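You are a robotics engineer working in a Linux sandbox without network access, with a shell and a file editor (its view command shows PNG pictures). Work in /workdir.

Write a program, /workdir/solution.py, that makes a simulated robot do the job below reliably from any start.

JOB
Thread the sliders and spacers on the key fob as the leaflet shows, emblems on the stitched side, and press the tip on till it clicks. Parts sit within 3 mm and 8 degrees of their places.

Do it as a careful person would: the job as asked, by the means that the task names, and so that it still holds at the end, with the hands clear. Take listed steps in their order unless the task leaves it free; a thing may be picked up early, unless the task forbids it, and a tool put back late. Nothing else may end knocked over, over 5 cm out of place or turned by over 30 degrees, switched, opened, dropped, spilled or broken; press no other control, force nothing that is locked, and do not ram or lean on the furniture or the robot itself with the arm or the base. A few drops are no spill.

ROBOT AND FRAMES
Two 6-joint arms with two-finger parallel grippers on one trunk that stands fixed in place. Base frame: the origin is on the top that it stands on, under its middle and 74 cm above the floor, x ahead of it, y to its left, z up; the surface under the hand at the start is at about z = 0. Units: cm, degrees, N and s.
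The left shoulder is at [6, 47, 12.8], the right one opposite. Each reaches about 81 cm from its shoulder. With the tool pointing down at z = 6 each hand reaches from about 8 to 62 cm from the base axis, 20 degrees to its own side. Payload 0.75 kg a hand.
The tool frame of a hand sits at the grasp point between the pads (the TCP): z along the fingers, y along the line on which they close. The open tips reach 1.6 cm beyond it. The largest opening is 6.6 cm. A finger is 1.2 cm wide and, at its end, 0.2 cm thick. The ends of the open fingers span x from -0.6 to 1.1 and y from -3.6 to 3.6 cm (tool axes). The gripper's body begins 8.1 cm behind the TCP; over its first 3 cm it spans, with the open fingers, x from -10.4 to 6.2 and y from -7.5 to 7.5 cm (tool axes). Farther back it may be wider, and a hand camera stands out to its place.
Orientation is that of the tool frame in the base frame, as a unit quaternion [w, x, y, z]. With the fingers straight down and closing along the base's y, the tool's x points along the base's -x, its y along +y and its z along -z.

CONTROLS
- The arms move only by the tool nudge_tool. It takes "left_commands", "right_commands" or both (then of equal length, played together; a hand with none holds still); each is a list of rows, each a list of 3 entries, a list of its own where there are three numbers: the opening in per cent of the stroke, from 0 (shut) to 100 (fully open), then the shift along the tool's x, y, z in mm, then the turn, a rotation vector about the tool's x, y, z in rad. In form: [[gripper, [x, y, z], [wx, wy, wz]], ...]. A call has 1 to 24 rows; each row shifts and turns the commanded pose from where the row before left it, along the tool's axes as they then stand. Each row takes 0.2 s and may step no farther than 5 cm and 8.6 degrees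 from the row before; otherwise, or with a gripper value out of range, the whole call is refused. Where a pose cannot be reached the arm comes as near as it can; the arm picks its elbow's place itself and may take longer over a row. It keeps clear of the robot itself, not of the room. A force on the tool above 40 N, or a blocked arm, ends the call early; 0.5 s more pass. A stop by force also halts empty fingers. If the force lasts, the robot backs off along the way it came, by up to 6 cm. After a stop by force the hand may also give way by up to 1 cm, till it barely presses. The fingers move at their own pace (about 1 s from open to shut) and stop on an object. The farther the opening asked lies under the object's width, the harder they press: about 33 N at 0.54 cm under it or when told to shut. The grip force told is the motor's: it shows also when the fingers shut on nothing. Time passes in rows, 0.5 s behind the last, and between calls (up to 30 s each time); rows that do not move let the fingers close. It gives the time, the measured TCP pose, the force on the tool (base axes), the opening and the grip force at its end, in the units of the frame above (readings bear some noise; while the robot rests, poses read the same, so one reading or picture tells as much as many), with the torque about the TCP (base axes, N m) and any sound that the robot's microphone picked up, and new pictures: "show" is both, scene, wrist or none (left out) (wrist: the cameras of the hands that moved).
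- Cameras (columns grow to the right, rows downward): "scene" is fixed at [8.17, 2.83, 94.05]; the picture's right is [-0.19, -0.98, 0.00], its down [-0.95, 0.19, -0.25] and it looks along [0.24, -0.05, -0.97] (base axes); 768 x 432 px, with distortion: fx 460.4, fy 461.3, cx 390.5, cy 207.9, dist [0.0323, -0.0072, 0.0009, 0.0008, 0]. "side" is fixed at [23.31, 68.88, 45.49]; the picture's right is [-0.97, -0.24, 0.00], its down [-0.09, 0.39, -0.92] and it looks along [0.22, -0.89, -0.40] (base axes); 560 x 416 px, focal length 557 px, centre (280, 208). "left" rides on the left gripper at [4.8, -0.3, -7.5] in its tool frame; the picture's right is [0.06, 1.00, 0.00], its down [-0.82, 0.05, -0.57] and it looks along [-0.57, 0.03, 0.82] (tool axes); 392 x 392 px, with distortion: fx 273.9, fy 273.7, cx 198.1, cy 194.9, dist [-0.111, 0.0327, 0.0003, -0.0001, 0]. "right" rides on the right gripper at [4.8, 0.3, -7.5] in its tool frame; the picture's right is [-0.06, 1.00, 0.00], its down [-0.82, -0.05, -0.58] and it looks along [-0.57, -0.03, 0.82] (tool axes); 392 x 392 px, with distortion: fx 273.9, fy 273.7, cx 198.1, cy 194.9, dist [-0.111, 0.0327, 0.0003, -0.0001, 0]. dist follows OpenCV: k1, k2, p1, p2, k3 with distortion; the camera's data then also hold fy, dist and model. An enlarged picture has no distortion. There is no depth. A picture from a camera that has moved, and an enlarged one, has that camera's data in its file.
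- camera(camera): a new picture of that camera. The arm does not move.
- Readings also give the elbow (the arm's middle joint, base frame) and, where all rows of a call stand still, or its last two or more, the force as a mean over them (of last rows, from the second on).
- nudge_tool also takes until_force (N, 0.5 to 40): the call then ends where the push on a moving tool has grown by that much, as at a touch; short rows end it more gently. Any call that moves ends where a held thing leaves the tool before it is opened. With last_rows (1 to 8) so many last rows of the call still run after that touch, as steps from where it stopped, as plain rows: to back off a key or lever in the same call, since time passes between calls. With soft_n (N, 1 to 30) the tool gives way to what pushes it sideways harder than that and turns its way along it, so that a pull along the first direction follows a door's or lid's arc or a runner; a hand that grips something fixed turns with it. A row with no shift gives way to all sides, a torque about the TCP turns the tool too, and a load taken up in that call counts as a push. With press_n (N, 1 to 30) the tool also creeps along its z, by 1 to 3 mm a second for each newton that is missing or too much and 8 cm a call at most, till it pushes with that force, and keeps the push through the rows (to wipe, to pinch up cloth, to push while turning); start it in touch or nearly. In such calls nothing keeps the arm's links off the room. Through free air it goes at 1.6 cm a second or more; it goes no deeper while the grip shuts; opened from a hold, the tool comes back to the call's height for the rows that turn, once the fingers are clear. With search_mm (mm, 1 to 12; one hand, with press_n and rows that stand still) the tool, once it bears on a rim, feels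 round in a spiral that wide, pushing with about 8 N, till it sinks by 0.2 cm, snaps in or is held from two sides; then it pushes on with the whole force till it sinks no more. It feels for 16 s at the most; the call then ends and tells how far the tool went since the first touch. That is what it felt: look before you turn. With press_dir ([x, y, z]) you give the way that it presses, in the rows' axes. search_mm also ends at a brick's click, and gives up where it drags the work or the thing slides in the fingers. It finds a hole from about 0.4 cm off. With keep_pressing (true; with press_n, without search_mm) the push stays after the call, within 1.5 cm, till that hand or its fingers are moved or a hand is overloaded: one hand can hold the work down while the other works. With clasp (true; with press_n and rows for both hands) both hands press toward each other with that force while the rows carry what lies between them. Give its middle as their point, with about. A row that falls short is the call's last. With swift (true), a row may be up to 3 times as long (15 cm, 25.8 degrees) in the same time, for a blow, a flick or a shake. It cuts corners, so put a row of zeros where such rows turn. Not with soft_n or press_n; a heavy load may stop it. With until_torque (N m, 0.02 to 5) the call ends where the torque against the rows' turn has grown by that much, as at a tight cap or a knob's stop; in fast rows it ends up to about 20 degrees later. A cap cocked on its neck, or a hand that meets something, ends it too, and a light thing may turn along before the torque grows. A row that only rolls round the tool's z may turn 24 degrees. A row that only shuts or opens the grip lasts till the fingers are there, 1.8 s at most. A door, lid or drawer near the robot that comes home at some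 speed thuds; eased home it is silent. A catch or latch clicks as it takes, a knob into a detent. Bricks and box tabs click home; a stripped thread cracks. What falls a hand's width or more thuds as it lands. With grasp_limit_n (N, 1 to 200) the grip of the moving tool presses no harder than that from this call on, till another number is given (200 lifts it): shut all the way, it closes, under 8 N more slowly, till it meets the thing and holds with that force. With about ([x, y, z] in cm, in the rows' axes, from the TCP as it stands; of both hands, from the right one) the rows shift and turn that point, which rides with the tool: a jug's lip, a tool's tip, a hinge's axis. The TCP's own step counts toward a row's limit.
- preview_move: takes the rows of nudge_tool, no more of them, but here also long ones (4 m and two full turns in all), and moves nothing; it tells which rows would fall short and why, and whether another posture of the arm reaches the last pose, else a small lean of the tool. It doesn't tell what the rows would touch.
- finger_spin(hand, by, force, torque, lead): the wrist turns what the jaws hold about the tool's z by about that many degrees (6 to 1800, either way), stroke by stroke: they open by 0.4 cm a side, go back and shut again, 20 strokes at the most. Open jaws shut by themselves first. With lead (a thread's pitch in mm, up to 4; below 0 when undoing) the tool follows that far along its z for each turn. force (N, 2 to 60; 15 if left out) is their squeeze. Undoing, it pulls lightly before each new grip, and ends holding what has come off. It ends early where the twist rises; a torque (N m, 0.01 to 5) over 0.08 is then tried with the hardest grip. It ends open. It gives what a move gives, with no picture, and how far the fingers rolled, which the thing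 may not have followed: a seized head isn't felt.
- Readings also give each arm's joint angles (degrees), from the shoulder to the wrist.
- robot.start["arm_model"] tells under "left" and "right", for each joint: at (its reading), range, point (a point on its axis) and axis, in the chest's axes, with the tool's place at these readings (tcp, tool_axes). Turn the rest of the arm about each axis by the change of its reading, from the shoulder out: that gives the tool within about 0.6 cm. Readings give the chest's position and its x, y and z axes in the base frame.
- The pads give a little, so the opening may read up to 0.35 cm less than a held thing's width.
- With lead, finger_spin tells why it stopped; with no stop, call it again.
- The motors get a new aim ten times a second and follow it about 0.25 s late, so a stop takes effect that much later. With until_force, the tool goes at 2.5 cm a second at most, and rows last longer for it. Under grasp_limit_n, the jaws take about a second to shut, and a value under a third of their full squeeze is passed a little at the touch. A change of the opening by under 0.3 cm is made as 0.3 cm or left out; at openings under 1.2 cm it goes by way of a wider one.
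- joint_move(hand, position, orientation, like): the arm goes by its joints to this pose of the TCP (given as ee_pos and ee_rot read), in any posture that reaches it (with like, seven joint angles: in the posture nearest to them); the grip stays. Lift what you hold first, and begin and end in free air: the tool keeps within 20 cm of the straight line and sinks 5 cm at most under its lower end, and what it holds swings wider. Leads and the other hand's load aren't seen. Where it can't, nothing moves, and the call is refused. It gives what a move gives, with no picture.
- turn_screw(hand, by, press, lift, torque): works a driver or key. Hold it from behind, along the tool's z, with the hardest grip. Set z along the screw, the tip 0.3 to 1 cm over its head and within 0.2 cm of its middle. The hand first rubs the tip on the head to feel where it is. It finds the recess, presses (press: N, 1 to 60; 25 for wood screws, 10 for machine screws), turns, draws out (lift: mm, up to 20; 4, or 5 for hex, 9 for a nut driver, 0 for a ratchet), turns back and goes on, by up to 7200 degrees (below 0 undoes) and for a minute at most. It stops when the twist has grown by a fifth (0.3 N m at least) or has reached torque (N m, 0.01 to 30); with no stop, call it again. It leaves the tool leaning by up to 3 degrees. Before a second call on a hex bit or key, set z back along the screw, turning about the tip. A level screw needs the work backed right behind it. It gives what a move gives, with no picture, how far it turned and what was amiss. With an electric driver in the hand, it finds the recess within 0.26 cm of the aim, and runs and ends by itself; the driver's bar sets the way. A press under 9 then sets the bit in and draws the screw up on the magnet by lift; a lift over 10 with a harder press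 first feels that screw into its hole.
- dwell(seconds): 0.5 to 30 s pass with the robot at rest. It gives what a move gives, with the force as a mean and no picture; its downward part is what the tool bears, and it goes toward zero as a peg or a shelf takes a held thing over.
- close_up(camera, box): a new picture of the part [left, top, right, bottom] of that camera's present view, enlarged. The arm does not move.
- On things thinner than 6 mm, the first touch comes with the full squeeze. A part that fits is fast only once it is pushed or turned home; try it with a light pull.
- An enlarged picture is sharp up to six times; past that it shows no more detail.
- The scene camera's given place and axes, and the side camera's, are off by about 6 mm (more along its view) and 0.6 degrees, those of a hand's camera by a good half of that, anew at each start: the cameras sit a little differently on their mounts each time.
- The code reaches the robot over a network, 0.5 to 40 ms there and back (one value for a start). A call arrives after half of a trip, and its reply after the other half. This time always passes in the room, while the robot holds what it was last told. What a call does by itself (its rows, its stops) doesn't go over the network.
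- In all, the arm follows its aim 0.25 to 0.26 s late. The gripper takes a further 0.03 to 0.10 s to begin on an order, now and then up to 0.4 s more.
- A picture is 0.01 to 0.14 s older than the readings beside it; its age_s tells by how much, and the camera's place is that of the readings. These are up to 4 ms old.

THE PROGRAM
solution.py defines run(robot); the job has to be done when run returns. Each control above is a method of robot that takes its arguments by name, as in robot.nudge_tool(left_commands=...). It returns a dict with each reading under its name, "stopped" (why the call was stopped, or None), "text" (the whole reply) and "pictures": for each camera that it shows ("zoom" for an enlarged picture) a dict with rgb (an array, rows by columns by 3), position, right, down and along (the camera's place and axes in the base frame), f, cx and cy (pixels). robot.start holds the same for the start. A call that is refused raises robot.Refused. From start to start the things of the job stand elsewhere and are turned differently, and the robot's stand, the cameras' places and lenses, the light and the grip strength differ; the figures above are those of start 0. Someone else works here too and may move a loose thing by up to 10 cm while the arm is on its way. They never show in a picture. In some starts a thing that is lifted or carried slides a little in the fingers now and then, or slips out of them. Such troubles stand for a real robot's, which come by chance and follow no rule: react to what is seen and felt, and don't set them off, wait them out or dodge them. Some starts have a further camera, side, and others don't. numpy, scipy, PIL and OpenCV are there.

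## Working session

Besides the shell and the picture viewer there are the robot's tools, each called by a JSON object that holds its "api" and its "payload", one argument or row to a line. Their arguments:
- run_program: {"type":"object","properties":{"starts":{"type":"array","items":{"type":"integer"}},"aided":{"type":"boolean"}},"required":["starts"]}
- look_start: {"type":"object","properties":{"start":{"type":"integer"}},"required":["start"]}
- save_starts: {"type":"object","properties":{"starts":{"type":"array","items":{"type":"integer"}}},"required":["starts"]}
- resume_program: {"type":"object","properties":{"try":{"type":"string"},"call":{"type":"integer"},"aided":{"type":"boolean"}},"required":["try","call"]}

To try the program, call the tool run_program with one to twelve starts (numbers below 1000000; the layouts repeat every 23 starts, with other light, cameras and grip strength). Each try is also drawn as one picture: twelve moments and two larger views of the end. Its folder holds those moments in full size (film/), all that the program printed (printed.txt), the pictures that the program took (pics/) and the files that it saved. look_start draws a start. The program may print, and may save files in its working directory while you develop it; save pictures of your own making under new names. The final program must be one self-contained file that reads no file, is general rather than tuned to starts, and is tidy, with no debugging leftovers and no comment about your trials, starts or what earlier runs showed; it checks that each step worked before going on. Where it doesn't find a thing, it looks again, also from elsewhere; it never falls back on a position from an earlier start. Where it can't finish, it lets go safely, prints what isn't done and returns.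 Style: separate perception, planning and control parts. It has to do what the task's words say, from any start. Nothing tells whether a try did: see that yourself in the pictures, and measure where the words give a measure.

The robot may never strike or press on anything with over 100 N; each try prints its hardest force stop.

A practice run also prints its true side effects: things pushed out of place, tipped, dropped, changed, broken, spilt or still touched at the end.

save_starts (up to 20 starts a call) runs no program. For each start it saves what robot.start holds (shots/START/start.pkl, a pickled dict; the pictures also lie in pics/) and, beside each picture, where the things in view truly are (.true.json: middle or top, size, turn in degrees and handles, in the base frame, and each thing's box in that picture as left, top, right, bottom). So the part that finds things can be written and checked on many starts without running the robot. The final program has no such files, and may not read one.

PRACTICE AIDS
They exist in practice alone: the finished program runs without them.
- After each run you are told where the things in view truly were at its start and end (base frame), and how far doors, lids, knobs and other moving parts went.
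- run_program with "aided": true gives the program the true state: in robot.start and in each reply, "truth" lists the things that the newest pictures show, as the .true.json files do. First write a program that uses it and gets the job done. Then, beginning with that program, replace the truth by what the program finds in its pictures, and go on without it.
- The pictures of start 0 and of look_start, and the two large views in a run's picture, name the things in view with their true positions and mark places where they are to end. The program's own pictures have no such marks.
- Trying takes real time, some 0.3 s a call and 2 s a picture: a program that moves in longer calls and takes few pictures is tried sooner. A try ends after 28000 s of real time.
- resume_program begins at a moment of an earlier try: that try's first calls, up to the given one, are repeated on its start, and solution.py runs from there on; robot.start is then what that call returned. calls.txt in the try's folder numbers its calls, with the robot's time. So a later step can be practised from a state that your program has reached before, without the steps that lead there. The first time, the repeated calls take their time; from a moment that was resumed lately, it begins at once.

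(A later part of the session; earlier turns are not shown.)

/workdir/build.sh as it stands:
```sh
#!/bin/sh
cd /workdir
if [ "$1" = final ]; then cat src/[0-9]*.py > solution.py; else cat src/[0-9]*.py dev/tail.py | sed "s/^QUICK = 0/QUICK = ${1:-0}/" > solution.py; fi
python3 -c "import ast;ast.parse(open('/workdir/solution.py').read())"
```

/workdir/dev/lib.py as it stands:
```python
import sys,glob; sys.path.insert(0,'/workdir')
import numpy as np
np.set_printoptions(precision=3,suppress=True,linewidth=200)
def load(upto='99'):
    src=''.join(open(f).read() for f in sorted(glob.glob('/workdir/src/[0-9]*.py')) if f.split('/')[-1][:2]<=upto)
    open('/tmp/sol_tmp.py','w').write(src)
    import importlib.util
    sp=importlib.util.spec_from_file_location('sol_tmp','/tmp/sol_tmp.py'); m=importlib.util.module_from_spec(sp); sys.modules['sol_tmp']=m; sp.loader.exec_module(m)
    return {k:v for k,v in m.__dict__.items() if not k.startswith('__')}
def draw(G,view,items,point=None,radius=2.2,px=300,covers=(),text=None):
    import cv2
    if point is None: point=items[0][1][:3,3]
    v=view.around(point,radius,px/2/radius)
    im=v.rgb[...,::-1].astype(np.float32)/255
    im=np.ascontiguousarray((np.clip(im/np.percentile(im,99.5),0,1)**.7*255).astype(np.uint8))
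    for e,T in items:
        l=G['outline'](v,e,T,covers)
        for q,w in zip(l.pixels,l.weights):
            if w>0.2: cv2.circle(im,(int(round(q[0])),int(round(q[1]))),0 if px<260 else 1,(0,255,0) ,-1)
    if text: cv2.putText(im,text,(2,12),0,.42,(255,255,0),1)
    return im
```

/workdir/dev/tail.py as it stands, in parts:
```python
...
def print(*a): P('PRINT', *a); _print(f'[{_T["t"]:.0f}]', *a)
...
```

```bash
cd /workdir && OMP_NUM_THREADS=1 python3 dev/t4.py
```

```text
[-53.188  34.815  42.424   0.049 103.587 -52.833] [53.2, 23.8, 0.0, 53.3, 0.0, 103.8, 52.8] (np.float64(1.2809491335957507e-14), np.float64(1.517402094527988e-16))
[50.902 21.254 66.702  0.007 92.939 50.444] [50.9, 10.0, 0.0, 77.9, 0.0, 93.0, 50.5] (np.float64(1.0048591735576161e-14), np.float64(1.6384077554003127e-16))
0 10 by -8 hold 0.0 thr 1.7 blu:r-20>-20(0.8,1.2) bra:r12>12(0.0,0.3) bra:r-0>-0(3.0,12.3) bra:r45>-34(0.0,1.4) red:r-0>-0(0.0,0.3) bra:l25>25(0.0,0.8) yel:r35>35(0.0,0.8) bra:r12>12(0.0,0.5) gre:r-20>-20(0.0,0.5) 5.9
1 10 by 2 hold 0.0 thr 1.7 whi:l-0>-0(0.0,0.3) red:l-0>-0(0.0,0.5) bra:l12>12(0.0,0.5) yel:l12>12(0.0,1.1) gre:l-20>-20(0.0,1.0) 2.5
2 10 by 2 hold 0.0 thr 1.7 blu:l12>12(0.0,0.3) bra:l-0>-0(0.0,0.4) whi:l-20>45(2.5,5.3) bra:r12>12(9.1,9.5) bra:l12>12(0.0,0.7) yel:l25>25(0.0,1.1) bra:r-20>-20(0.0,0.5) gre:l-20>-20(0.0,1.0) 4.5
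3 10 by 2 hold 0.0 thr 1.7 blu:l-0>-0(0.0,0.3) bra:l12>12(0.0,0.4) whi:l12>12(0.0,0.6) bra:l-20>-20(2.6,3.4) bra:l12>12(0.0,1.0) yel:l-20>-20(0.0,1.1) gre:l-20>-20(0.0,0.9) 4.2
4 10 by 2 hold 0.0 thr 1.7 whi:l-20>45(1.9,4.7) red:l0>-0(3.9,13.1) red:r45>-34(0.0,1.3) bra:l-0>-0(0.0,0.4) bra:l12>12(0.0,0.4) gre:l12>12(0.0,0.7) 2.3
5 10 by -8 hold 0.0 thr 1.7 bra:l12>12(3.3,12.7) bra:l45>-34(0.0,1.5) bra:l25>25(6.7,8.0) bra:l25>25(0.0,1.8) yel:r12>12(3.8,4.1) gre:l12>12(0.0,2.0) 4.3
6 10 by 8 hold 0.0 thr 1.7 bra:l-0>-0(0.0,0.2) bra:l-0>-0(0.0,0.2) bra:l-0>-0(0.0,0.3) yel:l-0>-0(3.8,13.1) yel:l45>-34(0.0,1.4) bra:l-0>-0(0.0,0.5) gre:l-0>-0(0.0,0.3) 2.2
7 10 by 2 hold 0.0 thr 1.7 blu:l-0>-0(0.0,0.2) bra:l-0>-0(0.0,0.4) yel:l-0>-0(0.0,0.6) bra:l12>12(0.0,0.4) gre:l12>12(0.0,0.7) 2.0
8 10 by 5 hold 0.0 thr 1.7 blu:l-0>-0(0.0,0.2) bra:l-20>-20(0.0,0.5) whi:l-0>-0(0.0,0.3) red:r-0>-0(0.0,0.3) bra:l-0>-0(0.0,0.4) gre:l12>12(0.0,0.8) 2.1
9 10 by 5 hold 0.0 thr 1.7 blu:l-20>-20(0.0,0.4) bra:l-0>-0(0.0,0.4) whi:l-0>-0(0.1,0.5) bra:l-20>-20(2.9,12.4) bra:l45>-34(0.0,1.3) bra:l-0>-0(0.0,0.9) gre:l12>12(0.0,0.7) 2.3
10 10 by -2 hold 0.0 thr 1.7 blu:l-0>-0(0.0,0.4) whi:l12>12(0.0,0.4) bra:l-20>-20(0.0,0.7) gre:l-20>-20(0.0,0.9) 2.5
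11 10 by -4 hold 0.0 thr 1.7 bra:l12>12(0.0,0.6) whi:r25>25(6.2,6.6) bra:r12>12(0.0,0.4) red:l-20>-20(5.2,6.8) bra:l-20>-20(0.0,0.7) yel:l-20>-20(0.0,1.0) gre:l25>25(0.0,1.3) 4.6
12 10 by 2 hold 0.0 thr 1.7 bra:l-20>-20(0.8,1.2) whi:l-0>-0(0.0,0.2) bra:l12>12(0.0,0.5) yel:l12>12(0.1,0.6) bra:l-20>-20(0.0,1.1) gre:l-0>-0(0.0,1.2) 3.0
13 10 by 2 hold 0.0 thr 1.7 bra:l12>12(0.0,0.3) bra:r-0>39(0.7,1.2) red:r-0>-0(5.6,5.9) bra:l-0>-0(0.0,0.4) gre:l12>12(0.0,0.6) 2.0
14 10 by 6 hold 0.0 thr 1.7 blu:l-0>-0(0.0,0.2) bra:l-0>-0(0.0,0.3) whi:l-0>-0(0.0,0.4) bra:l-0>-0(0.0,0.6) bra:l-0>-0(0.0,1.1) red:r12>12(0.0,0.4) bra:l35>35(6.3,6.9) gre:l12>12(0.0,0.7) 2.9
15 10 by -8 hold 0.0 thr 1.7 bra:r12>12(0.0,0.3) red:r-20>29(0.8,1.3) bra:l25>25(0.0,0.9) gre:l12>12(0.0,2.1) 3.7
16 10 by -1 hold 0.0 thr 1.7 bra:l-0>-0(0.0,0.2) whi:l-0>-0(0.0,1.0) bra:l12>12(0.0,0.5) gre:l-20>-20(0.0,1.2) 2.4
17 10 by 2 hold 0.0 thr 1.7 bra:l-20>-20(0.0,0.3) whi:l-0>-0(0.0,0.4) bra:l12>12(0.0,0.4) red:r12>12(0.0,0.4) bra:l-0>-0(0.0,1.1) yel:r-20>-20(7.8,8.3) bra:l12>12(0.0,1.0) gre:l-20>-20(0.0,1.0) 3.9
18 10 by -6 hold 0.0 thr 1.7 blu:l25>25(0.0,0.4) bra:r25>25(0.0,0.5) red:r-20>-20(0.0,0.5) bra:l-34>-34(0.0,1.3) bra:r25>25(8.4,17.9) bra:r-34>45(0.0,1.5) gre:l12>12(0.0,1.3) 5.2
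19 10 by 10 hold 0.0 thr 1.7 blu:r35>35(1.6,2.2) bra:l-0>-0(0.0,0.2) whi:l-20>45(2.5,5.0) bra:l-0>-0(0.0,0.4) bra:l-0>-0(0.0,0.5) gre:l12>12(0.0,0.5) 2.1
20 10 by 8 hold 0.0 thr 1.7 bra:l-0>-0(0.0,0.2) whi:l-0>-0(0.0,0.3) bra:l-0>-0(0.0,0.3) bra:l-0>-0(0.0,0.5) yel:l-0>-0(0.0,0.4) gre:l12>12(0.0,0.7) 2.1
21 10 by 10 hold 0.0 thr 1.7 blu:l-0>-0(0.0,0.2) bra:l-0>-0(0.0,0.2) yel:l-0>-0(0.0,0.2) bra:l-20>-20(0.0,0.4) gre:l-0>-0(0.0,0.4) 1.7
22 10 by 12 hold 0.0 thr 1.7 blu:l-20>-20(6.7,7.1) bra:l-0>-0(0.0,0.2) whi:l-0>-0(0.0,0.3) bra:r12>12(0.0,0.5) bra:l-0>-0(0.0,0.3) yel:l-0>-0(0.0,0.4) gre:l-0>-0(0.0,0.7) 2.3
```

{"api": "run_program", "payload": {
  "starts": [1,7,8,10],
  "aided": true
}}

```text
start 1: the program ran to its end; ended at 1 s after 1 calls; force stops 0; side effects: none; picture: runs/015_start1/film.png
truly, at the start (base frame, cm): slider key fob middle [32.7, 3.7, 2.0], turned 90.0 degrees; blue slider middle [36.8, -13.2, 2.0], turned 38.0 degrees; brass spacer middle [49.3, -9.5, 2.0], turned 56.0 degrees; white slider middle [49.3, 19.1, 2.0], turned -88.0 degrees; brass spacer middle [42.8, -8.2, 2.0], turned -105.0 degrees; red slider middle [43.9, 6.5, 2.0], turned -70.0 degrees; brass spacer middle [32.8, 19.3, 2.0], turned 120.0 degrees; yellow slider middle [46.7, 11.1, 2.0], turned 7.0 degrees; brass spacer middle [45.3, 1.9, 2.0], turned -99.0 degrees; green slider middle [26.8, 27.6, 2.0], turned -36.0 degrees; silver strap tip middle [29.2, -14.9, 2.0], turned -90.0 degrees; key fob board middle [35.7, 2.2, 0.7], turned -90.0 degrees; key fob leaflet middle [65.8, -2.3, 13.3], turned -93.0 degrees
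truly, at the end (base frame, cm): slider key fob middle [32.7, 3.7, 2.0], turned 90.0 degrees; blue slider middle [36.8, -13.2, 2.0], turned 38.0 degrees; brass spacer middle [49.3, -9.5, 2.0], turned 56.0 degrees; white slider middle [49.3, 19.1, 2.0], turned -88.0 degrees; brass spacer middle [42.8, -8.2, 2.0], turned -105.0 degrees; red slider middle [43.9, 6.5, 2.0], turned -70.0 degrees; brass spacer middle [32.8, 19.3, 2.0], turned 120.0 degrees; yellow slider middle [46.7, 11.1, 2.0], turned 7.0 degrees; brass spacer middle [45.3, 1.9, 2.0], turned -99.0 degrees; green slider middle [26.8, 27.6, 2.0], turned -36.0 degrees; silver strap tip middle [29.2, -14.9, 2.0], turned -90.0 degrees; key fob board middle [35.7, 2.2, 0.7], turned -90.0 degrees; key fob leaflet middle [65.8, -2.3, 13.3], turned -93.0 degrees
[1] t_grip(4.1)
    ~~~~~~~~~~~~~~~~~^^^^^
  File "solution.py", line 1803, in set_grip
    return self.send([self.aim] * 2)
           ~~~~~~~~~^^^^^^^^^^^^^^^^
  File "solution.py", line 2350, in g
    if after: after(r, c, *a, **k)
              ~~~~~^^^^^^^^^^^^^^^
  File "solution.py", line 2357, in _send1
    L = s.robot.last
        ^^^^^^^
AttributeError: 'Arm' object has no attribute 'robot'

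[1] threaded 0 sim 1.1 cpu 0 real 1 looks 0 calls 1

start 7: the program ran to its end; ended at 1 s after 1 calls; force stops 0; side effects: none; picture: runs/015_start7/film.png
truly, at the start (base frame, cm): slider key fob middle [30.8, 3.7, 2.0], turned 89.0 degrees; blue slider middle [42.8, 5.2, 2.0], turned -136.0 degrees; brass spacer middle [45.2, -1.2, 2.0], turned -62.0 degrees; white slider middle [37.8, -9.2, 2.0], turned 157.0 degrees; brass spacer middle [45.3, -16.6, 2.0], turned 123.0 degrees; red slider middle [42.3, -5.7, 2.0], turned 63.0 degrees; brass spacer middle [32.0, 17.5, 2.0], turned 94.0 degrees; yellow slider middle [36.2, 0.9, 2.0], turned -35.0 degrees; brass spacer middle [47.5, 5.3, 2.0], turned -176.0 degrees; green slider middle [34.9, 31.7, 2.0], turned -126.0 degrees; silver strap tip middle [27.0, -14.7, 2.0], turned -91.0 degrees; key fob board middle [33.8, 2.2, 0.7], turned -91.0 degrees; key fob leaflet middle [66.9, -1.0, 13.3], turned -90.0 degrees
truly, at the end (base frame, cm): slider key fob middle [30.8, 3.7, 2.0], turned 89.0 degrees; blue slider middle [42.8, 5.2, 2.0], turned -136.0 degrees; brass spacer middle [45.2, -1.2, 2.0], turned -62.0 degrees; white slider middle [37.8, -9.2, 2.0], turned 157.0 degrees; brass spacer middle [45.3, -16.6, 2.0], turned 123.0 degrees; red slider middle [42.3, -5.7, 2.0], turned 63.0 degrees; brass spacer middle [32.0, 17.5, 2.0], turned 94.0 degrees; yellow slider middle [36.2, 0.9, 2.0], turned -35.0 degrees; brass spacer middle [47.5, 5.3, 2.0], turned -176.0 degrees; green slider middle [34.9, 31.7, 2.0], turned -126.0 degrees; silver strap tip middle [27.0, -14.7, 2.0], turned -91.0 degrees; key fob board middle [33.8, 2.2, 0.7], turned -91.0 degrees; key fob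 leaflet middle [66.9, -1.0, 13.3], turned -90.0 degrees
[1] t_grip(4.1)
    ~~~~~~~~~~~~~~~~~^^^^^
  File "solution.py", line 1803, in set_grip
    return self.send([self.aim] * 2)
           ~~~~~~~~~^^^^^^^^^^^^^^^^
  File "solution.py", line 2350, in g
    if after: after(r, c, *a, **k)
              ~~~~~^^^^^^^^^^^^^^^
  File "solution.py", line 2357, in _send1
    L = s.robot.last
        ^^^^^^^
AttributeError: 'Arm' object has no attribute 'robot'

[1] threaded 0 sim 1.1 cpu 0 real 1 looks 0 calls 1

start 8: the program ran to its end; ended at 1 s after 1 calls; force stops 0; side effects: none; picture: runs/015_start8/film.png
truly, at the start (base frame, cm): slider key fob middle [32.0, 6.2, 2.0], turned 89.0 degrees; blue slider middle [39.7, 9.2, 2.0], turned -11.0 degrees; brass spacer middle [47.9, 9.1, 2.0], turned -152.0 degrees; white slider middle [43.1, 19.7, 2.0], turned 163.0 degrees; brass spacer middle [42.1, -2.1, 2.0], turned -106.0 degrees; red slider middle [36.5, -0.2, 2.0], turned 47.0 degrees; brass spacer middle [35.0, 34.5, 2.0], turned 115.0 degrees; yellow slider middle [47.4, -6.6, 2.0], turned 175.0 degrees; brass spacer middle [42.6, 0.6, 2.0], turned -81.0 degrees; green slider middle [31.1, 25.9, 2.0], turned -154.0 degrees; silver strap tip middle [28.0, -12.3, 2.0], turned -92.0 degrees; key fob board middle [35.0, 4.6, 0.7], turned -92.0 degrees; key fob leaflet middle [62.2, 13.2, 13.3], turned -92.0 degrees; yellow duster middle [31.2, 60.9, 2.3], its own corners [[42.1, 63.5, 0.2], [32.7, 61.8, 0.1], [23.5, 51.8, 0.1], [33.3, 63.8, 6.2]], 20% lying open
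truly, at the end (base frame, cm): slider key fob middle [32.0, 6.2, 2.0], turned 89.0 degrees; blue slider middle [39.7, 9.2, 2.0], turned -11.0 degrees; brass spacer middle [47.9, 9.1, 2.0], turned -152.0 degrees; white slider middle [43.1, 19.7, 2.0], turned 163.0 degrees; brass spacer middle [42.1, -2.1, 2.0], turned -106.0 degrees; red slider middle [36.5, -0.2, 2.0], turned 47.0 degrees; brass spacer middle [35.0, 34.5, 2.0], turned 115.0 degrees; yellow slider middle [47.4, -6.6, 2.0], turned 175.0 degrees; brass spacer middle [42.6, 0.6, 2.0], turned -81.0 degrees; green slider middle [31.1, 25.9, 2.0], turned -154.0 degrees; silver strap tip middle [28.0, -12.3, 2.0], turned -92.0 degrees; key fob board middle [35.0, 4.6, 0.7], turned -92.0 degrees; key fob leaflet middle [62.2, 13.2, 13.3], turned -92.0 degrees; yellow duster middle [31.2, 60.9, 2.3], its own corners [[42.1, 63.5, 0.2], [32.7, 61.8, 0.1], [23.5, 51.8, 0.1], [33.3, 63.8, 6.2]], 20% lying open
[1] t_grip(4.1)
    ~~~~~~~~~~~~~~~~~^^^^^
  File "solution.py", line 1803, in set_grip
    return self.send([self.aim] * 2)
           ~~~~~~~~~^^^^^^^^^^^^^^^^
  File "solution.py", line 2350, in g
    if after: after(r, c, *a, **k)
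              ~~~~~^^^^^^^^^^^^^^^
  File "solution.py", line 2357, in _send1
    L = s.robot.last
        ^^^^^^^
AttributeError: 'Arm' object has no attribute 'robot'

[1] threaded 0 sim 1.4 cpu 0 real 1 looks 0 calls 1

start 10: the program ran to its end; ended at 1 s after 1 calls; force stops 0; side effects: none; picture: runs/015_start10/film.png
truly, at the start (base frame, cm): slider key fob middle [31.0, -0.3, 2.0], turned 87.0 degrees; blue slider middle [43.2, 8.6, 2.0], turned 175.0 degrees; brass spacer middle [41.6, -11.2, 2.0], turned 69.0 degrees; white slider middle [36.0, 1.1, 2.0], turned -26.0 degrees; brass spacer middle [43.7, -17.8, 2.0], turned -57.0 degrees; red slider middle [39.7, -14.5, 2.0], turned -104.0 degrees; brass spacer middle [34.1, 13.3, 2.0], turned -73.0 degrees; yellow slider middle [40.2, 1.9, 2.0], turned 109.0 degrees; brass spacer middle [45.0, -4.2, 2.0], turned 115.0 degrees; green slider middle [26.5, 21.5, 2.0], turned -39.0 degrees; silver strap tip middle [26.4, -18.6, 2.0], turned -93.0 degrees; key fob board middle [33.9, -2.0, 0.7], turned -93.0 degrees; key fob leaflet middle [66.1, -2.6, 13.3], turned -93.0 degrees; yellow duster middle [31.2, 50.9, 2.3], its own corners [[42.1, 53.5, 0.2], [32.7, 51.8, 0.1], [23.5, 41.8, 0.1], [33.3, 53.8, 6.2]], 20% lying open
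truly, at the end (base frame, cm): slider key fob middle [31.0, -0.3, 2.0], turned 87.0 degrees; blue slider middle [43.2, 8.6, 2.0], turned 175.0 degrees; brass spacer middle [41.6, -11.2, 2.0], turned 69.0 degrees; white slider middle [36.0, 1.1, 2.0], turned -26.0 degrees; brass spacer middle [43.7, -17.8, 2.0], turned -57.0 degrees; red slider middle [39.7, -14.5, 2.0], turned -104.0 degrees; brass spacer middle [34.1, 13.3, 2.0], turned -73.0 degrees; yellow slider middle [40.2, 1.9, 2.0], turned 109.0 degrees; brass spacer middle [45.0, -4.2, 2.0], turned 115.0 degrees; green slider middle [26.5, 21.5, 2.0], turned -39.0 degrees; silver strap tip middle [26.4, -18.6, 2.0], turned -93.0 degrees; key fob board middle [33.9, -2.0, 0.7], turned -93.0 degrees; key fob leaflet middle [66.1, -2.6, 13.3], turned -93.0 degrees; yellow duster middle [31.2, 50.9, 2.3], its own corners [[42.1, 53.5, 0.2], [32.7, 51.8, 0.1], [23.5, 41.8, 0.1], [33.3, 53.8, 6.2]], 20% lying open
[1] t_grip(4.1)
    ~~~~~~~~~~~~~~~~~^^^^^
  File "solution.py", line 1803, in set_grip
    return self.send([self.aim] * 2)
           ~~~~~~~~~^^^^^^^^^^^^^^^^
  File "solution.py", line 2350, in g
    if after: after(r, c, *a, **k)
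              ~~~~~^^^^^^^^^^^^^^^
  File "solution.py", line 2357, in _send1
    L = s.robot.last
        ^^^^^^^
AttributeError: 'Arm' object has no attribute 'robot'

[1] threaded 0 sim 1.3 cpu 0 real 1 looks 0 calls 1
```

```bash
cd /workdir && sed -i 's/    L = s.robot.last$/    L = s.drive.robot.last/' dev/tail.py && grep -n "robot.last" dev/tail.py | cut -c1-150; cat > dev/lint.py <<'EOF'
# undefined / unused global names in a file
import ast,sys,builtins,re
src=open(sys.argv[1]).read(); t=ast.parse(src)
stored=set(); loaded={}
for n in ast.walk(t):
    if isinstance(n,ast.Name): (stored.add(n.id) if isinstance(n.ctx,ast.Store) else loaded.setdefault(n.id,n.lineno))
    elif isinstance(n,(ast.FunctionDef,ast.ClassDef)): stored.add(n.name)
    elif isinstance(n,ast.arg): stored.add(n.arg)
    elif isinstance(n,ast.alias): stored.add((n.asname or n.name).split('.')[0])
    elif isinstance(n,ast.ExceptHandler) and n.name: stored.add(n.name)
print('undefined',[(k,l) for k,l in loaded.items() if k not in stored and not hasattr(builtins,k)])
attrs={n.attr for n in ast.walk(t) if isinstance(n,ast.Attribute) and isinstance(n.ctx,ast.Load)}
print('unused',sorted(k for k in stored if k not in loaded and k not in attrs and not k.startswith('_')))
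defs=stored|{n.attr for n in ast.walk(t) if isinstance(n,ast.Attribute) and isinstance(n.ctx,ast.Store)}
import numpy,cv2
print('attrs',sorted(a for a in attrs if a not in defs and not any(hasattr(m,a) for m in (numpy,numpy.ndarray,numpy.linalg,cv2,list,dict,set,str))))
print('long',[i+1 for i,l in enumerate(src.split('\n')) if len(l)>100])
EOF
cat src/[0-9]*.py > /tmp/final.py; python3 dev/lint.py /tmp/final.py; ./build.sh 3
```

```text
37:    L = s.drive.robot.last
98:_wrap(Hand, 'close', None, lambda r, c, s, w, *a, **k: P('   close', round(w, 2), s.arm.opening, s.robot.last[s.name + '_finger_force']))
undefined []
unused ['SURE', 'pushed', 'threading_poses']
attrs ['args', 'as_matrix', 'as_rotvec', 'close_up', 'cycle', 'equations', 'from_euler', 'from_matrix', 'from_quat', 'nudge_tool', 'product']
long [344, 442, 582, 643, 683, 694, 728, 769, 982, 996, 1103, 1168, 1220, 1285, 1489, 1505, 1600, 1627, 1666, 1755, 1799, 1877, 1962, 2091, 2153, 2164, 2169, 2176, 2177, 2196, 2224]
```

{"api": "run_program", "payload": {
  "starts": [1,10],
  "aided": true
}}

```text
start 1: the program ran to its end; ended at 265 s after 240 calls; force stops 0; side effects: none; picture: runs/016_start1/film.png
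truly, at the start (base frame, cm): slider key fob middle [32.7, 3.7, 2.0], turned 90.0 degrees; blue slider middle [36.8, -13.2, 2.0], turned 38.0 degrees; brass spacer middle [49.3, -9.5, 2.0], turned 56.0 degrees; white slider middle [49.3, 19.1, 2.0], turned -88.0 degrees; brass spacer middle [42.8, -8.2, 2.0], turned -105.0 degrees; red slider middle [43.9, 6.5, 2.0], turned -70.0 degrees; brass spacer middle [32.8, 19.3, 2.0], turned 120.0 degrees; yellow slider middle [46.7, 11.1, 2.0], turned 7.0 degrees; brass spacer middle [45.3, 1.9, 2.0], turned -99.0 degrees; green slider middle [26.8, 27.6, 2.0], turned -36.0 degrees; silver strap tip middle [29.2, -14.9, 2.0], turned -90.0 degrees; key fob board middle [35.7, 2.2, 0.7], turned -90.0 degrees; key fob leaflet middle [65.8, -2.3, 13.3], turned -93.0 degrees
truly, at the end (base frame, cm): slider key fob middle [32.8, 3.7, 2.0], turned 91.0 degrees; blue slider middle [32.9, -1.5, 2.0], turned 91.0 degrees; brass spacer middle [32.9, -2.7, 2.0], turned 90.0 degrees; white slider middle [49.3, 19.1, 2.0], turned -88.0 degrees; brass spacer middle [42.8, -8.2, 2.0], turned -105.0 degrees; red slider middle [43.9, 6.5, 2.0], turned -70.0 degrees; brass spacer middle [32.8, 19.3, 2.0], turned 120.0 degrees; yellow slider middle [46.7, 11.1, 2.0], turned 7.0 degrees; brass spacer middle [32.9, -3.7, 2.0], turned -90.0 degrees; green slider middle [26.8, 27.6, 2.0], turned -36.0 degrees; silver strap tip middle [29.1, -14.8, 2.0], turned -90.0 degrees; yellow duster middle [31.2, 55.9, 2.3], its own corners [[42.1, 58.5, 0.2], [32.7, 56.9, 0.1], [23.5, 46.8, 0.1], [33.2, 58.8, 6.2]], 20% lying open
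[238] Looking again, as the silver tip does not go on the strap.
[265] threaded 3 sim 265.2 cpu 40 real 602 looks 52 calls 240

start 10: the program ran to its end; ended at 187 s after 167 calls; force stops 0; side effects: none; picture: runs/016_start10/film.png
truly, at the start (base frame, cm): slider key fob middle [31.0, -0.3, 2.0], turned 87.0 degrees; blue slider middle [43.2, 8.6, 2.0], turned 175.0 degrees; brass spacer middle [41.6, -11.2, 2.0], turned 69.0 degrees; white slider middle [36.0, 1.1, 2.0], turned -26.0 degrees; brass spacer middle [43.7, -17.8, 2.0], turned -57.0 degrees; red slider middle [39.7, -14.5, 2.0], turned -104.0 degrees; brass spacer middle [34.1, 13.3, 2.0], turned -73.0 degrees; yellow slider middle [40.2, 1.9, 2.0], turned 109.0 degrees; brass spacer middle [45.0, -4.2, 2.0], turned 115.0 degrees; green slider middle [26.5, 21.5, 2.0], turned -39.0 degrees; silver strap tip middle [26.4, -18.6, 2.0], turned -93.0 degrees; key fob board middle [33.9, -2.0, 0.7], turned -93.0 degrees; key fob leaflet middle [66.1, -2.6, 13.3], turned -93.0 degrees; yellow duster middle [31.2, 50.9, 2.3], its own corners [[42.1, 53.5, 0.2], [32.7, 51.8, 0.1], [23.5, 41.8, 0.1], [33.3, 53.8, 6.2]], 20% lying open
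truly, at the end (base frame, cm): slider key fob middle [31.2, -0.4, 2.0], turned 87.0 degrees; blue slider middle [43.2, 8.6, 2.0], turned 175.0 degrees; brass spacer middle [30.8, -8.2, 2.0], turned 86.0 degrees; white slider middle [36.0, 1.1, 2.0], turned -26.0 degrees; brass spacer middle [43.7, -17.8, 2.0], turned -57.0 degrees; red slider middle [39.7, -14.5, 2.0], turned -104.0 degrees; brass spacer middle [34.1, 13.3, 2.0], turned -73.0 degrees; yellow slider middle [40.2, 1.9, 2.0], turned 109.0 degrees; brass spacer middle [44.8, -4.3, 2.0], turned 116.0 degrees; green slider middle [26.5, 21.5, 2.0], turned -39.0 degrees; silver strap tip middle [26.4, -18.6, 2.0], turned -93.0 degrees; yellow duster middle [31.2, 50.9, 2.3], its own corners [[42.1, 53.5, 0.2], [32.7, 51.8, 0.1], [23.5, 41.8, 0.1], [33.3, 53.8, 6.2]], 20% lying open
[161] Looking again, as the brass spacer does not go on the strap.
[187] threaded 1 sim 186.9 cpu 31 real 408 looks 38 calls 167
```

```bash
cd /workdir && sed -n '/HOLD_FOB/,$p' runs/016_start1/events.txt | grep -v "learn\|settle" | cut -c1-210 | head -150
```

```text
[38 L4 c27] HOLD_FOB
[47 L5 c31]    track 0.6 len 27.7 [-0.74  1.13  0.73] [-0.6  1.5 -0.9] chi 3.0
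[49 L6 c33]    track 0.81 len 26.6 [-0.09  0.31 -0.02] [ 0.6  0.3 -1.4] chi 1.1
[52 L6 c35]    close 2.2 2.18 32.9
[53 L7 c37]    track 0.78 len 21.5 [-0.16 -0.02 -0.19] [0.3 0.5 0.2] chi 2.4
[53 L7 c37] APPROACH right lean 22 open 3.7 cost 0.2 blue slider [ 35.97 -12.06   1.95]
[57 L8 c40]    sight blue slider merit 13.8 share 0.86 [ 0.34  0.36 -0.03] [ 1.3 -1.  -1.1] reach 1.4
[57 L8 c40]    emblem 0.59
[57 L8 c40] TAKE right lean 22 open 3.7 cost 0.2 blue slider [ 35.99 -12.03   1.95]
[66 L8 c49]    close 2.3 2.24 32.9
[67 L8 c50] THREAD
[72 L9 c54]    track 0.93 len 13.1 [ 0.01 -0.01 -0.01] [ 0.6 -1.2  0. ] chi 0.1
[72 L9 c54]    track 0.94 len 22.2 [ 0.14 -0.2   0.33] [-0.1 -0.8 -0.1] chi 1.8
[72 L9 c54]   LOOK [-3.25  0.39 -0.61] [ 0.8 -0.  -0.2] F [ 0. -0.  4.] Fl [-1. -2. -5.] fob z 4.74 tilt [0.  0.3] sd [0.02 0.17 0.09]
[75 L9 c56]   ADV -1.9 [0 0] -> [-1.95  0.   -0.13] [-0.1  0.1 -0.2] F [-8.  6.  0.] Fl [-2. -3. -4.] left moved [-0.01 -0.02  0.01]
[76 L9 c57]   ADV -1.45 [0 0] -> [-1.33 -0.03  0.03] [-0.1 -0.  -0.2] F [-8.  6. -1.] Fl [-2. -3. -5.] left moved [-0.    0.    0.02]
[76 L10 c58]    track 0.93 len 13.0 [ 0.01  0.   -0.01] [ 0.3 -0.2  0.1] chi 0.0
[76 L10 c58]    track 0.93 len 26.7 [0.04 0.03 0.01] [-0.2 -0.2  0.1] chi 0.7
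[76 L10 c58]   LOOK [-1.34  0.08  0.03] [ 0.1  0.  -0.4] F [-8.  6. -1.] Fl [-2. -3. -5.] fob z 4.82 tilt [0.1 0.2] sd [0.02 0.11 0.07]
[77 L10 c59]   ADV -0.85 [0 0] -> [-0.98 -0.06  0.03] [ 0.1  0.1 -0.2] F [-8.  7. -1.] Fl [-2. -3. -4.] left moved [-0.01 -0.01  0.02]
[78 L10 c60]   ADV -0.3 [0 0] -> [-0.23  0.   -0.08] [ 0.1  0.1 -0.2] F [-9.  6.  0.] Fl [-3. -3. -4.] left moved [-0.    0.    0.01]
[78 L11 c61]    track 0.92 len 13.0 [ 0.01  0.   -0.01] [0.2 0.  0.1] chi 0.0
[78 L11 c61]    track 0.91 len 23.9 [-0.02  0.04 -0.01] [-0.1 -0.   0. ] chi 0.4
[78 L11 c61]   LOOK [-0.24  0.1  -0.05] [ 0.2  0.1 -0.4] F [-9.  6.  0.] Fl [-3. -3. -4.] fob z 4.84 tilt [0.1 0.2] sd [0.02 0.1  0.07]
[80 L11 c62]   ADV 0.15 [0 0] -> [ 0.2  -0.22 -0.03] [ 0.2 -0.  -0.3] F [-8.  6. -1.] Fl [-3. -3. -4.] left moved [ 0.   -0.01  0.03]
[81 L11 c63]   ADV 0.75 [0. 0.] -> [ 0.57 -0.08  0.01] [ 0.1  0.2 -0.4] F [-9.  7. -1.] Fl [-2. -2. -4.] left moved [-0.    0.    0.01]
[81 L12 c64]    track 0.93 len 13.0 [ 0.01  0.   -0.01] [ 0.2 -0.1  0.2] chi 0.0
[81 L12 c64]    track 0.92 len 22.3 [ 0.04  0.03 -0.02] [-0.1  0.   0. ] chi 0.1
[81 L12 c64]   LOOK [0.54 0.02 0.02] [ 0.1  0.1 -0.6] F [-9.  7. -1.] Fl [-2. -2. -4.] fob z 4.87 tilt [0.1 0.2] sd [0.02 0.12 0.07]
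[83 L12 c65]   ADV 2.5 [0.02 0.02] -> [ 2.71 -0.07 -0.03] [ 0.3  0.1 -0.4] F [-10.   7.  -1.] Fl [-2. -1. -4.] left moved [-0.01  0.01  0.03]
[86 L12 c67]   CHECK 1.31
[86 L13 c68]    track 0.92 len 50.8 [ 0.11  0.04 -0.08] [-0.1 -0.3  0. ] chi 0.3
[86 L13 c68]    track 0.92 len 50.8 [ 0.02 -0.   -0.03] [-0.1 -0.1  0. ] chi 0.0
[86 L13 c68]    part share 0.96
[86 L13 c68]   CHECKED bare 1.31 gap 0.0 fob z 4.87
[86 L13 c68] APPROACH right lean 28 open 3.7 cost 0.0 brass spacer [48.51 -8.44  1.95]
[90 L14 c71]    sight brass spacer merit 12.5 share 0.98 [0.2  0.07 0.05] [ 1.6 -0.6 -0.6] reach 1.4
[90 L14 c71] TAKE right lean 28 open 3.7 cost 0.0 brass spacer [48.53 -8.43  1.95]
[98 L14 c79]    close 2.3 2.24 33.4
[99 L14 c80] THREAD
[103 L15 c84]    track 0.98 len 8.2 [-0.01  0.   -0.04] [ 0.  -0.  -0.2] chi 0.1
[103 L15 c84]    track 0.94 len 29.0 [-0.04 -0.04  0.02] [ 0.   0.2 -0. ] chi 0.0
[103 L15 c84]   LOOK [-3.17  0.06  0.05] [ 0.1 -0.3 -0.3] F [ 1. -1.  4.] Fl [-0. -1. -2.] fob z 5.02 tilt [-0.1 -0.1] sd [0.02 0.14 0.07]
[105 L15 c86]   ADV -1.9 [0 0] -> [-1.96 -0.18  0.04] [ 0.1  0.2 -0.2] F [-8.  7. -0.] Fl [-2. -1. -3.] left moved [-0.    0.    0.01]
[106 L15 c87]   ADV -1.45 [0 0] -> [-1.46  0.   -0.03] [ 0.3  0.4 -0.1] F [-8.  7. -1.] Fl [-1. -0. -3.] left moved [0. 0. 0.]
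[106 L16 c88]    track 0.97 len 8.2 [ 0. -0. -0.] [-0.1  0.1 -0.1] chi 0.0
[106 L16 c88]    track 0.93 len 31.3 [ 0.01  0.01 -0.03] [ 0.  -0.1  0.1] chi 0.2
[106 L16 c88]   LOOK [-1.44  0.12 -0.01] [ 0.3  0.4 -0.3] F [-8.  7. -1.] Fl [-1. -0. -3.] fob z 5.03 tilt [-0.  -0.1] sd [0.01 0.09 0.05]
[108 L16 c89]   ADV -0.85 [0 0] -> [-0.84 -0.21 -0.05] [ 0.1  0.3 -0.3] F [-7.  5.  1.] Fl [-2.  0. -2.] left moved [-0.    0.    0.01]
[109 L16 c90]   ADV -0.3 [0 0] -> [-0.21  0.05 -0.04] [ 0.3  0.3 -0.3] F [-8.  7. -0.] Fl [-1. -1. -2.] left moved [ 0. -0. -0.]
[109 L17 c91]    track 0.96 len 8.1 [ 0.01  0.   -0.01] [-0.   0.  -0.1] chi 0.0
[109 L17 c91]    track 0.93 len 28.2 [-0.04  0.02  0.04] [ 0.2 -0.1  0. ] chi 0.6
[109 L17 c91]   LOOK [-0.17  0.14 -0.04] [ 0.2  0.4 -0.5] F [-8.  7. -0.] Fl [-1. -1. -2.] fob z 5.08 tilt [ 0.  -0.2] sd [0.02 0.08 0.05]
[111 L17 c92]   ADV 0.15 [0 0] -> [ 0.21 -0.11 -0.01] [ 0.1  0.3 -0.4] F [-7.  6. -1.] Fl [-1. -0. -1.] left moved [-0.    0.    0.01]
[112 L17 c93]   ADV 0.75 [0. 0.] -> [ 0.6  -0.1  -0.06] [ 0.2  0.4 -0.4] F [-8.  6.  2.] Fl [-1. -1. -1.] left moved [-0.    0.    0.01]
[112 L18 c94]    track 0.97 len 8.1 [ 0. -0.  0.] [-0.   0.  -0.1] chi 0.0
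[112 L18 c94]    track 0.92 len 25.6 [-0.05  0.03 -0.03] [ 0.1  0.  -0. ] chi 0.4
[112 L18 c94]   LOOK [ 0.62  0.02 -0.01] [ 0.2  0.4 -0.5] F [-8.  6.  2.] Fl [-1. -1. -1.] fob z 5.06 tilt [ 0.  -0.2] sd [0.02 0.09 0.06]
[114 L18 c95]   ADV 1.9000000000000001 [ 0.02 -0.01] -> [ 1.93 -0.07 -0.03] [ 0.   0.5 -0.1] F [-9.  6. -0.] Fl [-1. -1. -3.] left moved [0. 0. 0.]
[117 L18 c97]   CHECK 1.13
[117 L19 c98]    track 0.9 len 49.5 [-0.03  0.01  0.12] [0.  0.1 0.1] chi 0.3
[117 L19 c98]    track 0.93 len 49.3 [ 0.01  0.   -0.02] [-0. -0. -0.] chi 0.0
[117 L19 c98]    part share 0.92
[117 L19 c98]   CHECKED bare 1.09 gap 0.33 fob z 5.15
[117 L19 c98] APPROACH right lean 28 open 3.7 cost 0.1 brass spacer [44.56  2.98  1.95]
[121 L20 c101]    sight brass spacer merit 12.9 share 0.98 [-0.06  0.18  0.01] [0.2 0.8 0.1] reach 1.4
[121 L20 c101] TAKE right lean 28 open 3.7 cost 0.1 brass spacer [44.55  3.    1.95]
[127 L20 c108]    close 2.31 2.24 33.1
[129 L20 c109] THREAD
[133 L21 c113]    track 0.97 len 8.2 [-0.06  0.01  0.03] [-0.1 -0.1 -0.1] chi 0.1
[133 L21 c113]    track 0.94 len 31.5 [-0.07 -0.16 -0.09] [-0.  -0.  -0.1] chi 0.3
[133 L21 c113]   LOOK [-3.17  0.32  0.08] [-0.3 -0.2 -0. ] F [ 1. -1.  4.] Fl [ 0. -0. -1.] fob z 5.11 tilt [-0.  -0.2] sd [0.02 0.14 0.06]
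[136 L21 c115]   ADV -1.9 [0 0] -> [-1.94  0.19 -0.04] [ 0.2  0.3 -0.1] F [-8.  6.  2.] Fl [-1. -1. -1.] left moved [0. 0. 0.]
[137 L21 c116]   ADV -1.45 [0 0] -> [-1.47 -0.15  0.02] [-0.   0.2 -0.1] F [-8.  7.  0.] Fl [ 0. -0. -2.] left moved [0. 0. 0.]
[137 L22 c117]    track 0.96 len 8.1 [-0.02  0.    0.02] [-0.1  0.  -0.1] chi 0.0
[137 L22 c117]    track 0.93 len 32.9 [0.01 0.07 0.03] [ 0.  -0.  -0.1] chi 1.5
[137 L22 c117]   LOOK [-1.49 -0.09  0.  ] [-0.   0.1 -0.3] F [-8.  7.  0.] Fl [ 0. -0. -2.] fob z 5.13 tilt [ 0.  -0.2] sd [0.01 0.09 0.05]
[138 L22 c118]   ADV -0.85 [0 0] -> [-0.8   0.02 -0.18] [0.1 0.2 0. ] F [-8.  5. -0.] Fl [-1. -0. -0.] left moved [-0.01 -0.01  0.04]
[140 L22 c119]   ADV -0.3 [0 0] -> [-0.31 -0.08  0.07] [-0.   0.2 -0.2] F [-8.  6. -0.] Fl [-0. -0. -1.] left moved [0. 0. 0.]
[140 L23 c120]    track 0.97 len 8.1 [-0.02  0.    0.01] [-0.  -0.1 -0.1] chi 0.0
[140 L23 c120]    track 0.91 len 27.2 [-0.02  0.04 -0.01] [-0.  -0.  -0.1] chi 0.7
[140 L23 c120]   LOOK [-0.3  -0.    0.15] [ 0.   0.1 -0.2] F [-8.  6. -0.] Fl [-0. -0. -1.] fob z 5.16 tilt [ 0.1 -0.2] sd [0.02 0.08 0.05]
[140 L23 c120]   BACK OFF
[142 L24 c122]    track 0.96 len 8.2 [-0.01 -0.    0.01] [ 0.  0. -0.] chi 0.0
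[142 L24 c122]    track 0.94 len 32.1 [ 0.02 -0.05  0.02] [ 0.   0.1 -0. ] chi 0.2
[142 L24 c122]   LOOK [-3.02  0.3   0.22] [ 0.2  0.  -0.4] F [ 9. -9. -3.] Fl [-1. -0. -2.] fob z 5.17 tilt [ 0.  -0.2] sd [0.02 0.11 0.05]
[144 L24 c124]   ADV -1.9 [0 0] -> [-1.97  0.   -0.06] [-0.1 -0.2  0.2] F [-8.  5.  1.] Fl [-1. -0. -1.] left moved [0. 0. 0.]
[145 L24 c125]   ADV -1.45 [0 0] -> [-1.35  0.1  -0.11] [-0.  -0.1  0.3] F [-8.  6.  1.] Fl [ 0. -0. -1.] left moved [0. 0. 0.]
[145 L25 c126]    track 0.97 len 8.1 [-0.01  0.    0.01] [-0.  0. -0.] chi 0.0
[145 L25 c126]    track 0.92 len 32.5 [ 0.01  0.02 -0.03] [ 0. -0. -0.] chi 0.2
[145 L25 c126]   LOOK [-1.37  0.19 -0.06] [-0.  -0.1  0.1] F [-8.  6.  1.] Fl [ 0. -0. -1.] fob z 5.16 tilt [ 0.  -0.2] sd [0.01 0.08 0.04]
[147 L25 c127]   ADV -0.85 [0 0] -> [-0.89 -0.17 -0.09] [-0.2 -0.3  0. ] F [-8.  6.  0.] Fl [-0. -1. -2.] left moved [0. 0. 0.]
[148 L25 c128]   ADV -0.3 [0 0] -> [-0.26 -0.14  0.04] [-0.4 -0.3  0.2] F [-8.  6.  1.] Fl [-1. -1. -2.] left moved [0. 0. 0.]
[148 L26 c129]    track 0.97 len 8.1 [-0.    0.    0.01] [-0.  -0.1 -0. ] chi 0.0
[148 L26 c129]    track 0.89 len 28.6 [-0.04  0.04  0.  ] [-0.  -0.1  0. ] chi 0.5
[148 L26 c129]   LOOK [-0.26 -0.04  0.08] [-0.3 -0.3 -0. ] F [-8.  6.  1.] Fl [-1. -1. -2.] fob z 5.16 tilt [ 0.1 -0.2] sd [0.02 0.08 0.04]
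[150 L26 c130]   ADV 0.15 [0 0] -> [ 0.13 -0.17 -0.08] [-0.3 -0.2 -0. ] F [-8.  7. -0.] Fl [-1. -2. -2.] left moved [-0.    0.    0.01]
[151 L26 c131]   ADV 0.75 [0. 0.] -> [ 0.73 -0.07 -0.1 ] [-0.3 -0.2 -0. ] F [-8.  5.  0.] Fl [-0. -1. -1.] left moved [0. 0. 0.]
[151 L27 c132]    track 0.95 len 8.0 [-0.01  0.    0.01] [ 0.  -0.1 -0. ] chi 0.0
[151 L27 c132]    track 0.92 len 24.9 [-0.01  0.02 -0.03] [-0.  -0.  -0.1] chi 0.2
[151 L27 c132]   LOOK [ 0.73  0.03 -0.04] [-0.3 -0.2 -0.1] F [-8.  5.  0.] Fl [-0. -1. -1.] fob z 5.14 tilt [ 0.1 -0.2] sd [0.02 0.09 0.05]
[153 L27 c133]   ADV 1.9000000000000001 [ 0.03 -0.04] -> [ 1.89 -0.14 -0.04] [-0.3 -0.   0. ] F [-9.  7.  0.] Fl [-0.  0. -0.] left moved [ 0.   -0.01  0.  ]
[156 L27 c135]   CHECK 1.09
[156 L28 c136]    track 0.89 len 51.4 [ 0.14  0.   -0.12] [ 0.3 -0.5  0.2] chi 0.9
[156 L28 c136]    track 0.93 len 51.3 [0.01 0.   0.01] [ 0.1 -0.   0. ] chi 0.0
[156 L28 c136]    part share 0.96
[156 L28 c136]   CHECKED bare 1.01 gap 0.29 fob z 5.07
[156 L28 c136] APPROACH right lean 28 open 3.7 cost 0.1 silver tip [ 28.36 -13.69   1.95]
[159 L29 c139]    sight silver tip merit 9.2 share 0.75 [ 0.   -0.05  0.1 ] [ 0.9  0.6 -0.8] reach 1.4
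[159 L29 c139] TAKE right lean 28 open 3.7 cost 0.1 silver tip [ 28.36 -13.71   1.95]
[168 L29 c148]    close 2.3 2.24 33.1
[169 L29 c149] THREAD
[172 L30 c153]    track 0.89 len 15.6 [-0.1  -0.   -0.13] [-0.   0.2 -0.6] chi 1.3
[172 L30 c153]    track 0.95 len 35.1 [ 0.06 -0.1  -0.07] [0.3 0.4 0.1] chi 0.3
[172 L30 c153]   LOOK [-3.18  0.25 -0.15] [-0.1 -0.6 -0.7] F [ 2. -1.  5.] Fl [ 0. -0. -0.] fob z 5.02 tilt [0.1 0.1] sd [0.02 0.14 0.06]
[175 L30 c155]   ADV -1.9 [0 0] -> [-1.94  0.03  0.08] [ 0.  -0.1  0.1] F [-8.  7. -0.] Fl [ 0.  0. -1.] left moved [0. 0. 0.]
[176 L30 c156]   ADV -1.45 [0 0] -> [-1.42 -0.08  0.01] [-0.  -0.1  0. ] F [-7.  7. -1.] Fl [ 1. -0. -2.] left moved [0. 0. 0.]
[176 L31 c157]    track 0.85 len 15.6 [ 0.01 -0.   -0.01] [-0.1  0.  -0.3] chi 0.0
[176 L31 c157]    track 0.93 len 37.3 [ 0.    0.04 -0.  ] [ 0.  -0.1 -0. ] chi 0.6
[176 L31 c157]   LOOK [-1.41  0.01  0.04] [-0.   0.  -0.2] F [-7.  7. -1.] Fl [ 1. -0. -2.] fob z 5.02 tilt [0.1 0.1] sd [0.01 0.09 0.05]
[178 L31 c158]   ADV -0.85 [0 0] -> [-0.89 -0.17 -0.01] [-0.   0.1  0. ] F [-9.  7. -1.] Fl [ 1. -0. -1.] left moved [0. 0. 0.]
[179 L31 c159]   ADV -0.3 [0 0] -> [-0.26  0.17  0.08] [ 0.1  0.  -0. ] F [-8.  6. -1.] Fl [-0.  0. -1.] left moved [0. 0. 0.]
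[179 L32 c160]    track 0.89 len 15.6 [ 0. -0. -0.] [-0.1 -0.  -0.3] chi 0.0
[179 L32 c160]    track 0.93 len 31.3 [-0.08  0.01  0.01] [ 0.1 -0.1  0. ] chi 0.6
[179 L32 c160]   LOOK [-0.24  0.29  0.1 ] [ 0.   0.2 -0.2] F [-8.  6. -1.] Fl [-0.  0. -1.] fob z 5.02 tilt [0.2 0.1] sd [0.02 0.08 0.05]
[179 L32 c160]   BACK OFF
[181 L33 c162]    track 0.87 len 15.6 [ 0. -0. -0.] [-0.1  0.1 -0.2] chi 0.0
[181 L33 c162]    track 0.94 len 36.6 [ 0.05 -0.04 -0.03] [-0.   0.1 -0. ] chi 0.2
[181 L33 c162]   LOOK [-2.93  0.62  0.24] [0.4 0.1 0.1] F [10. -9. -2.] Fl [ 0. -0. -2.] fob z 5.01 tilt [0.1 0.1] sd [0.02 0.1  0.05]
[184 L33 c164]   ADV -1.9 [0 0] -> [-2.05 -0.06 -0.05] [-0.1 -0.1 -0.3] F [-7.  5.  1.] Fl [-1. -0. -2.] left moved [0. 0. 0.]
[185 L33 c165]   ADV -1.45 [0 0] -> [-1.58 -0.06 -0.  ] [-0.2 -0.2 -0.3] F [-7.  7.  1.] Fl [-0.  0.  0.] left moved [0. 0. 0.]
[185 L34 c166]    track 0.85 len 15.6 [ 0. -0. -0.] [-0.1 -0.  -0.1] chi 0.0
[185 L34 c166]    track 0.94 len 36.9 [ 0.02 -0.01  0.01] [-0.  -0.1 -0. ] chi 0.2
[185 L34 c166]   LOOK [-1.57  0.02  0.03] [-0.1 -0.2 -0.4] F [-7.  7.  1.] Fl [-0.  0.  0.] fob z 5.02 tilt [0.2 0.1] sd [0.01 0.08 0.04]
[187 L34 c167]   ADV -0.85 [0 0] -> [-0.82 -0.04  0.03] [-0.3 -0.2 -0.4] F [-8.  7. -1.] Fl [-1. -0. -1.] left moved [0. 0. 0.]
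[188 L34 c168]   ADV -0.3 [0 0] -> [-0.22 -0.13  0.02] [-0.3 -0.2 -0.4] F [-9.  6. -2.] Fl [ 0. -0. -1.] left moved [0. 0. 0.]
[188 L35 c169]    track 0.87 len 15.6 [-0. -0. -0.] [-0.1  0.  -0.2] chi 0.0
[188 L35 c169]    track 0.93 len 32.6 [-0.06  0.03 -0.02] [ 0.  -0.1  0. ] chi 0.8
[188 L35 c169]   LOOK [-0.2  -0.05  0.02] [-0.3 -0.1 -0.5] F [-9.  6. -2.] Fl [ 0. -0. -1.] fob z 5.0 tilt [0.2 0.1] sd [0.02 0.08 0.04]
[189 L35 c170]   ADV 0.15 [0 0] -> [ 0.   -0.13 -0.  ] [-0.3 -0.2 -0.7] F [-8.  7. -0.] Fl [ 1.  1. -2.] left moved [ 0.08 -0.09 -0.02]
[191 L35 c171]   ADV 0.75 [0. 0.] -> [ 0.15 -0.13 -0.04] [-0.1  0.2 -1.4] F [-12.   6.   1.] Fl [2. 0. 0.] left moved [ 0.17 -0.21 -0.03]
[191 L36 c172]    track 0.86 len 15.6 [-0. -0.  0.] [-0.1 -0.1 -0.1] chi 0.0
[191 L36 c172]    track 0.93 len 31.1 [-0.02 -0.01 -0.1 ] [-0.1 -0.6  0.3] chi 3.0
[191 L36 c172]   LOOK [0.22 0.03 0.04] [-0.   0.6 -1.9] F [-11.   7.   1.] Fl [ 2. -0.  0.] fob z 4.87 tilt [ 0.7 -0.1] sd [0.02 0.09 0.05]
[191 L36 c172]   BACK OFF
[193 L37 c174]    track 0.91 len 15.6 [ 0. -0. -0.] [-0.  -0.  -0.1] chi 0.0
[193 L37 c174]    track 0.92 len 37.8 [ 0.06 -0.08 -0.23] [-0.3 -1.  -0.1] chi 4.2
[193 L37 c174]   LOOK [-3.   -0.19  0.25] [-0.1  1.4 -1.7] F [10. -9. -3.] Fl [ 1.  0. -2.] fob z 4.69 tilt [ 1.5 -0. ] sd [0.02 0.11 0.05]
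[196 L37 c176]   ADV -1.9 [0.   0.12] -> [-1.84 -0.01  0.24] [-0.4 -0.2  0. ] F [-7.  7.  1.] Fl [-0. -1. -0.] left moved [0. 0. 0.]
[196 L37 c177]   ADV -1.45 [0.   0.12] -> [-1.43  0.13  0.05] [-0.2 -0.1  0.1] F [-8.  6.  2.] Fl [ 0. -0. -1.] left moved [-0.01  0.    0.  ]
```

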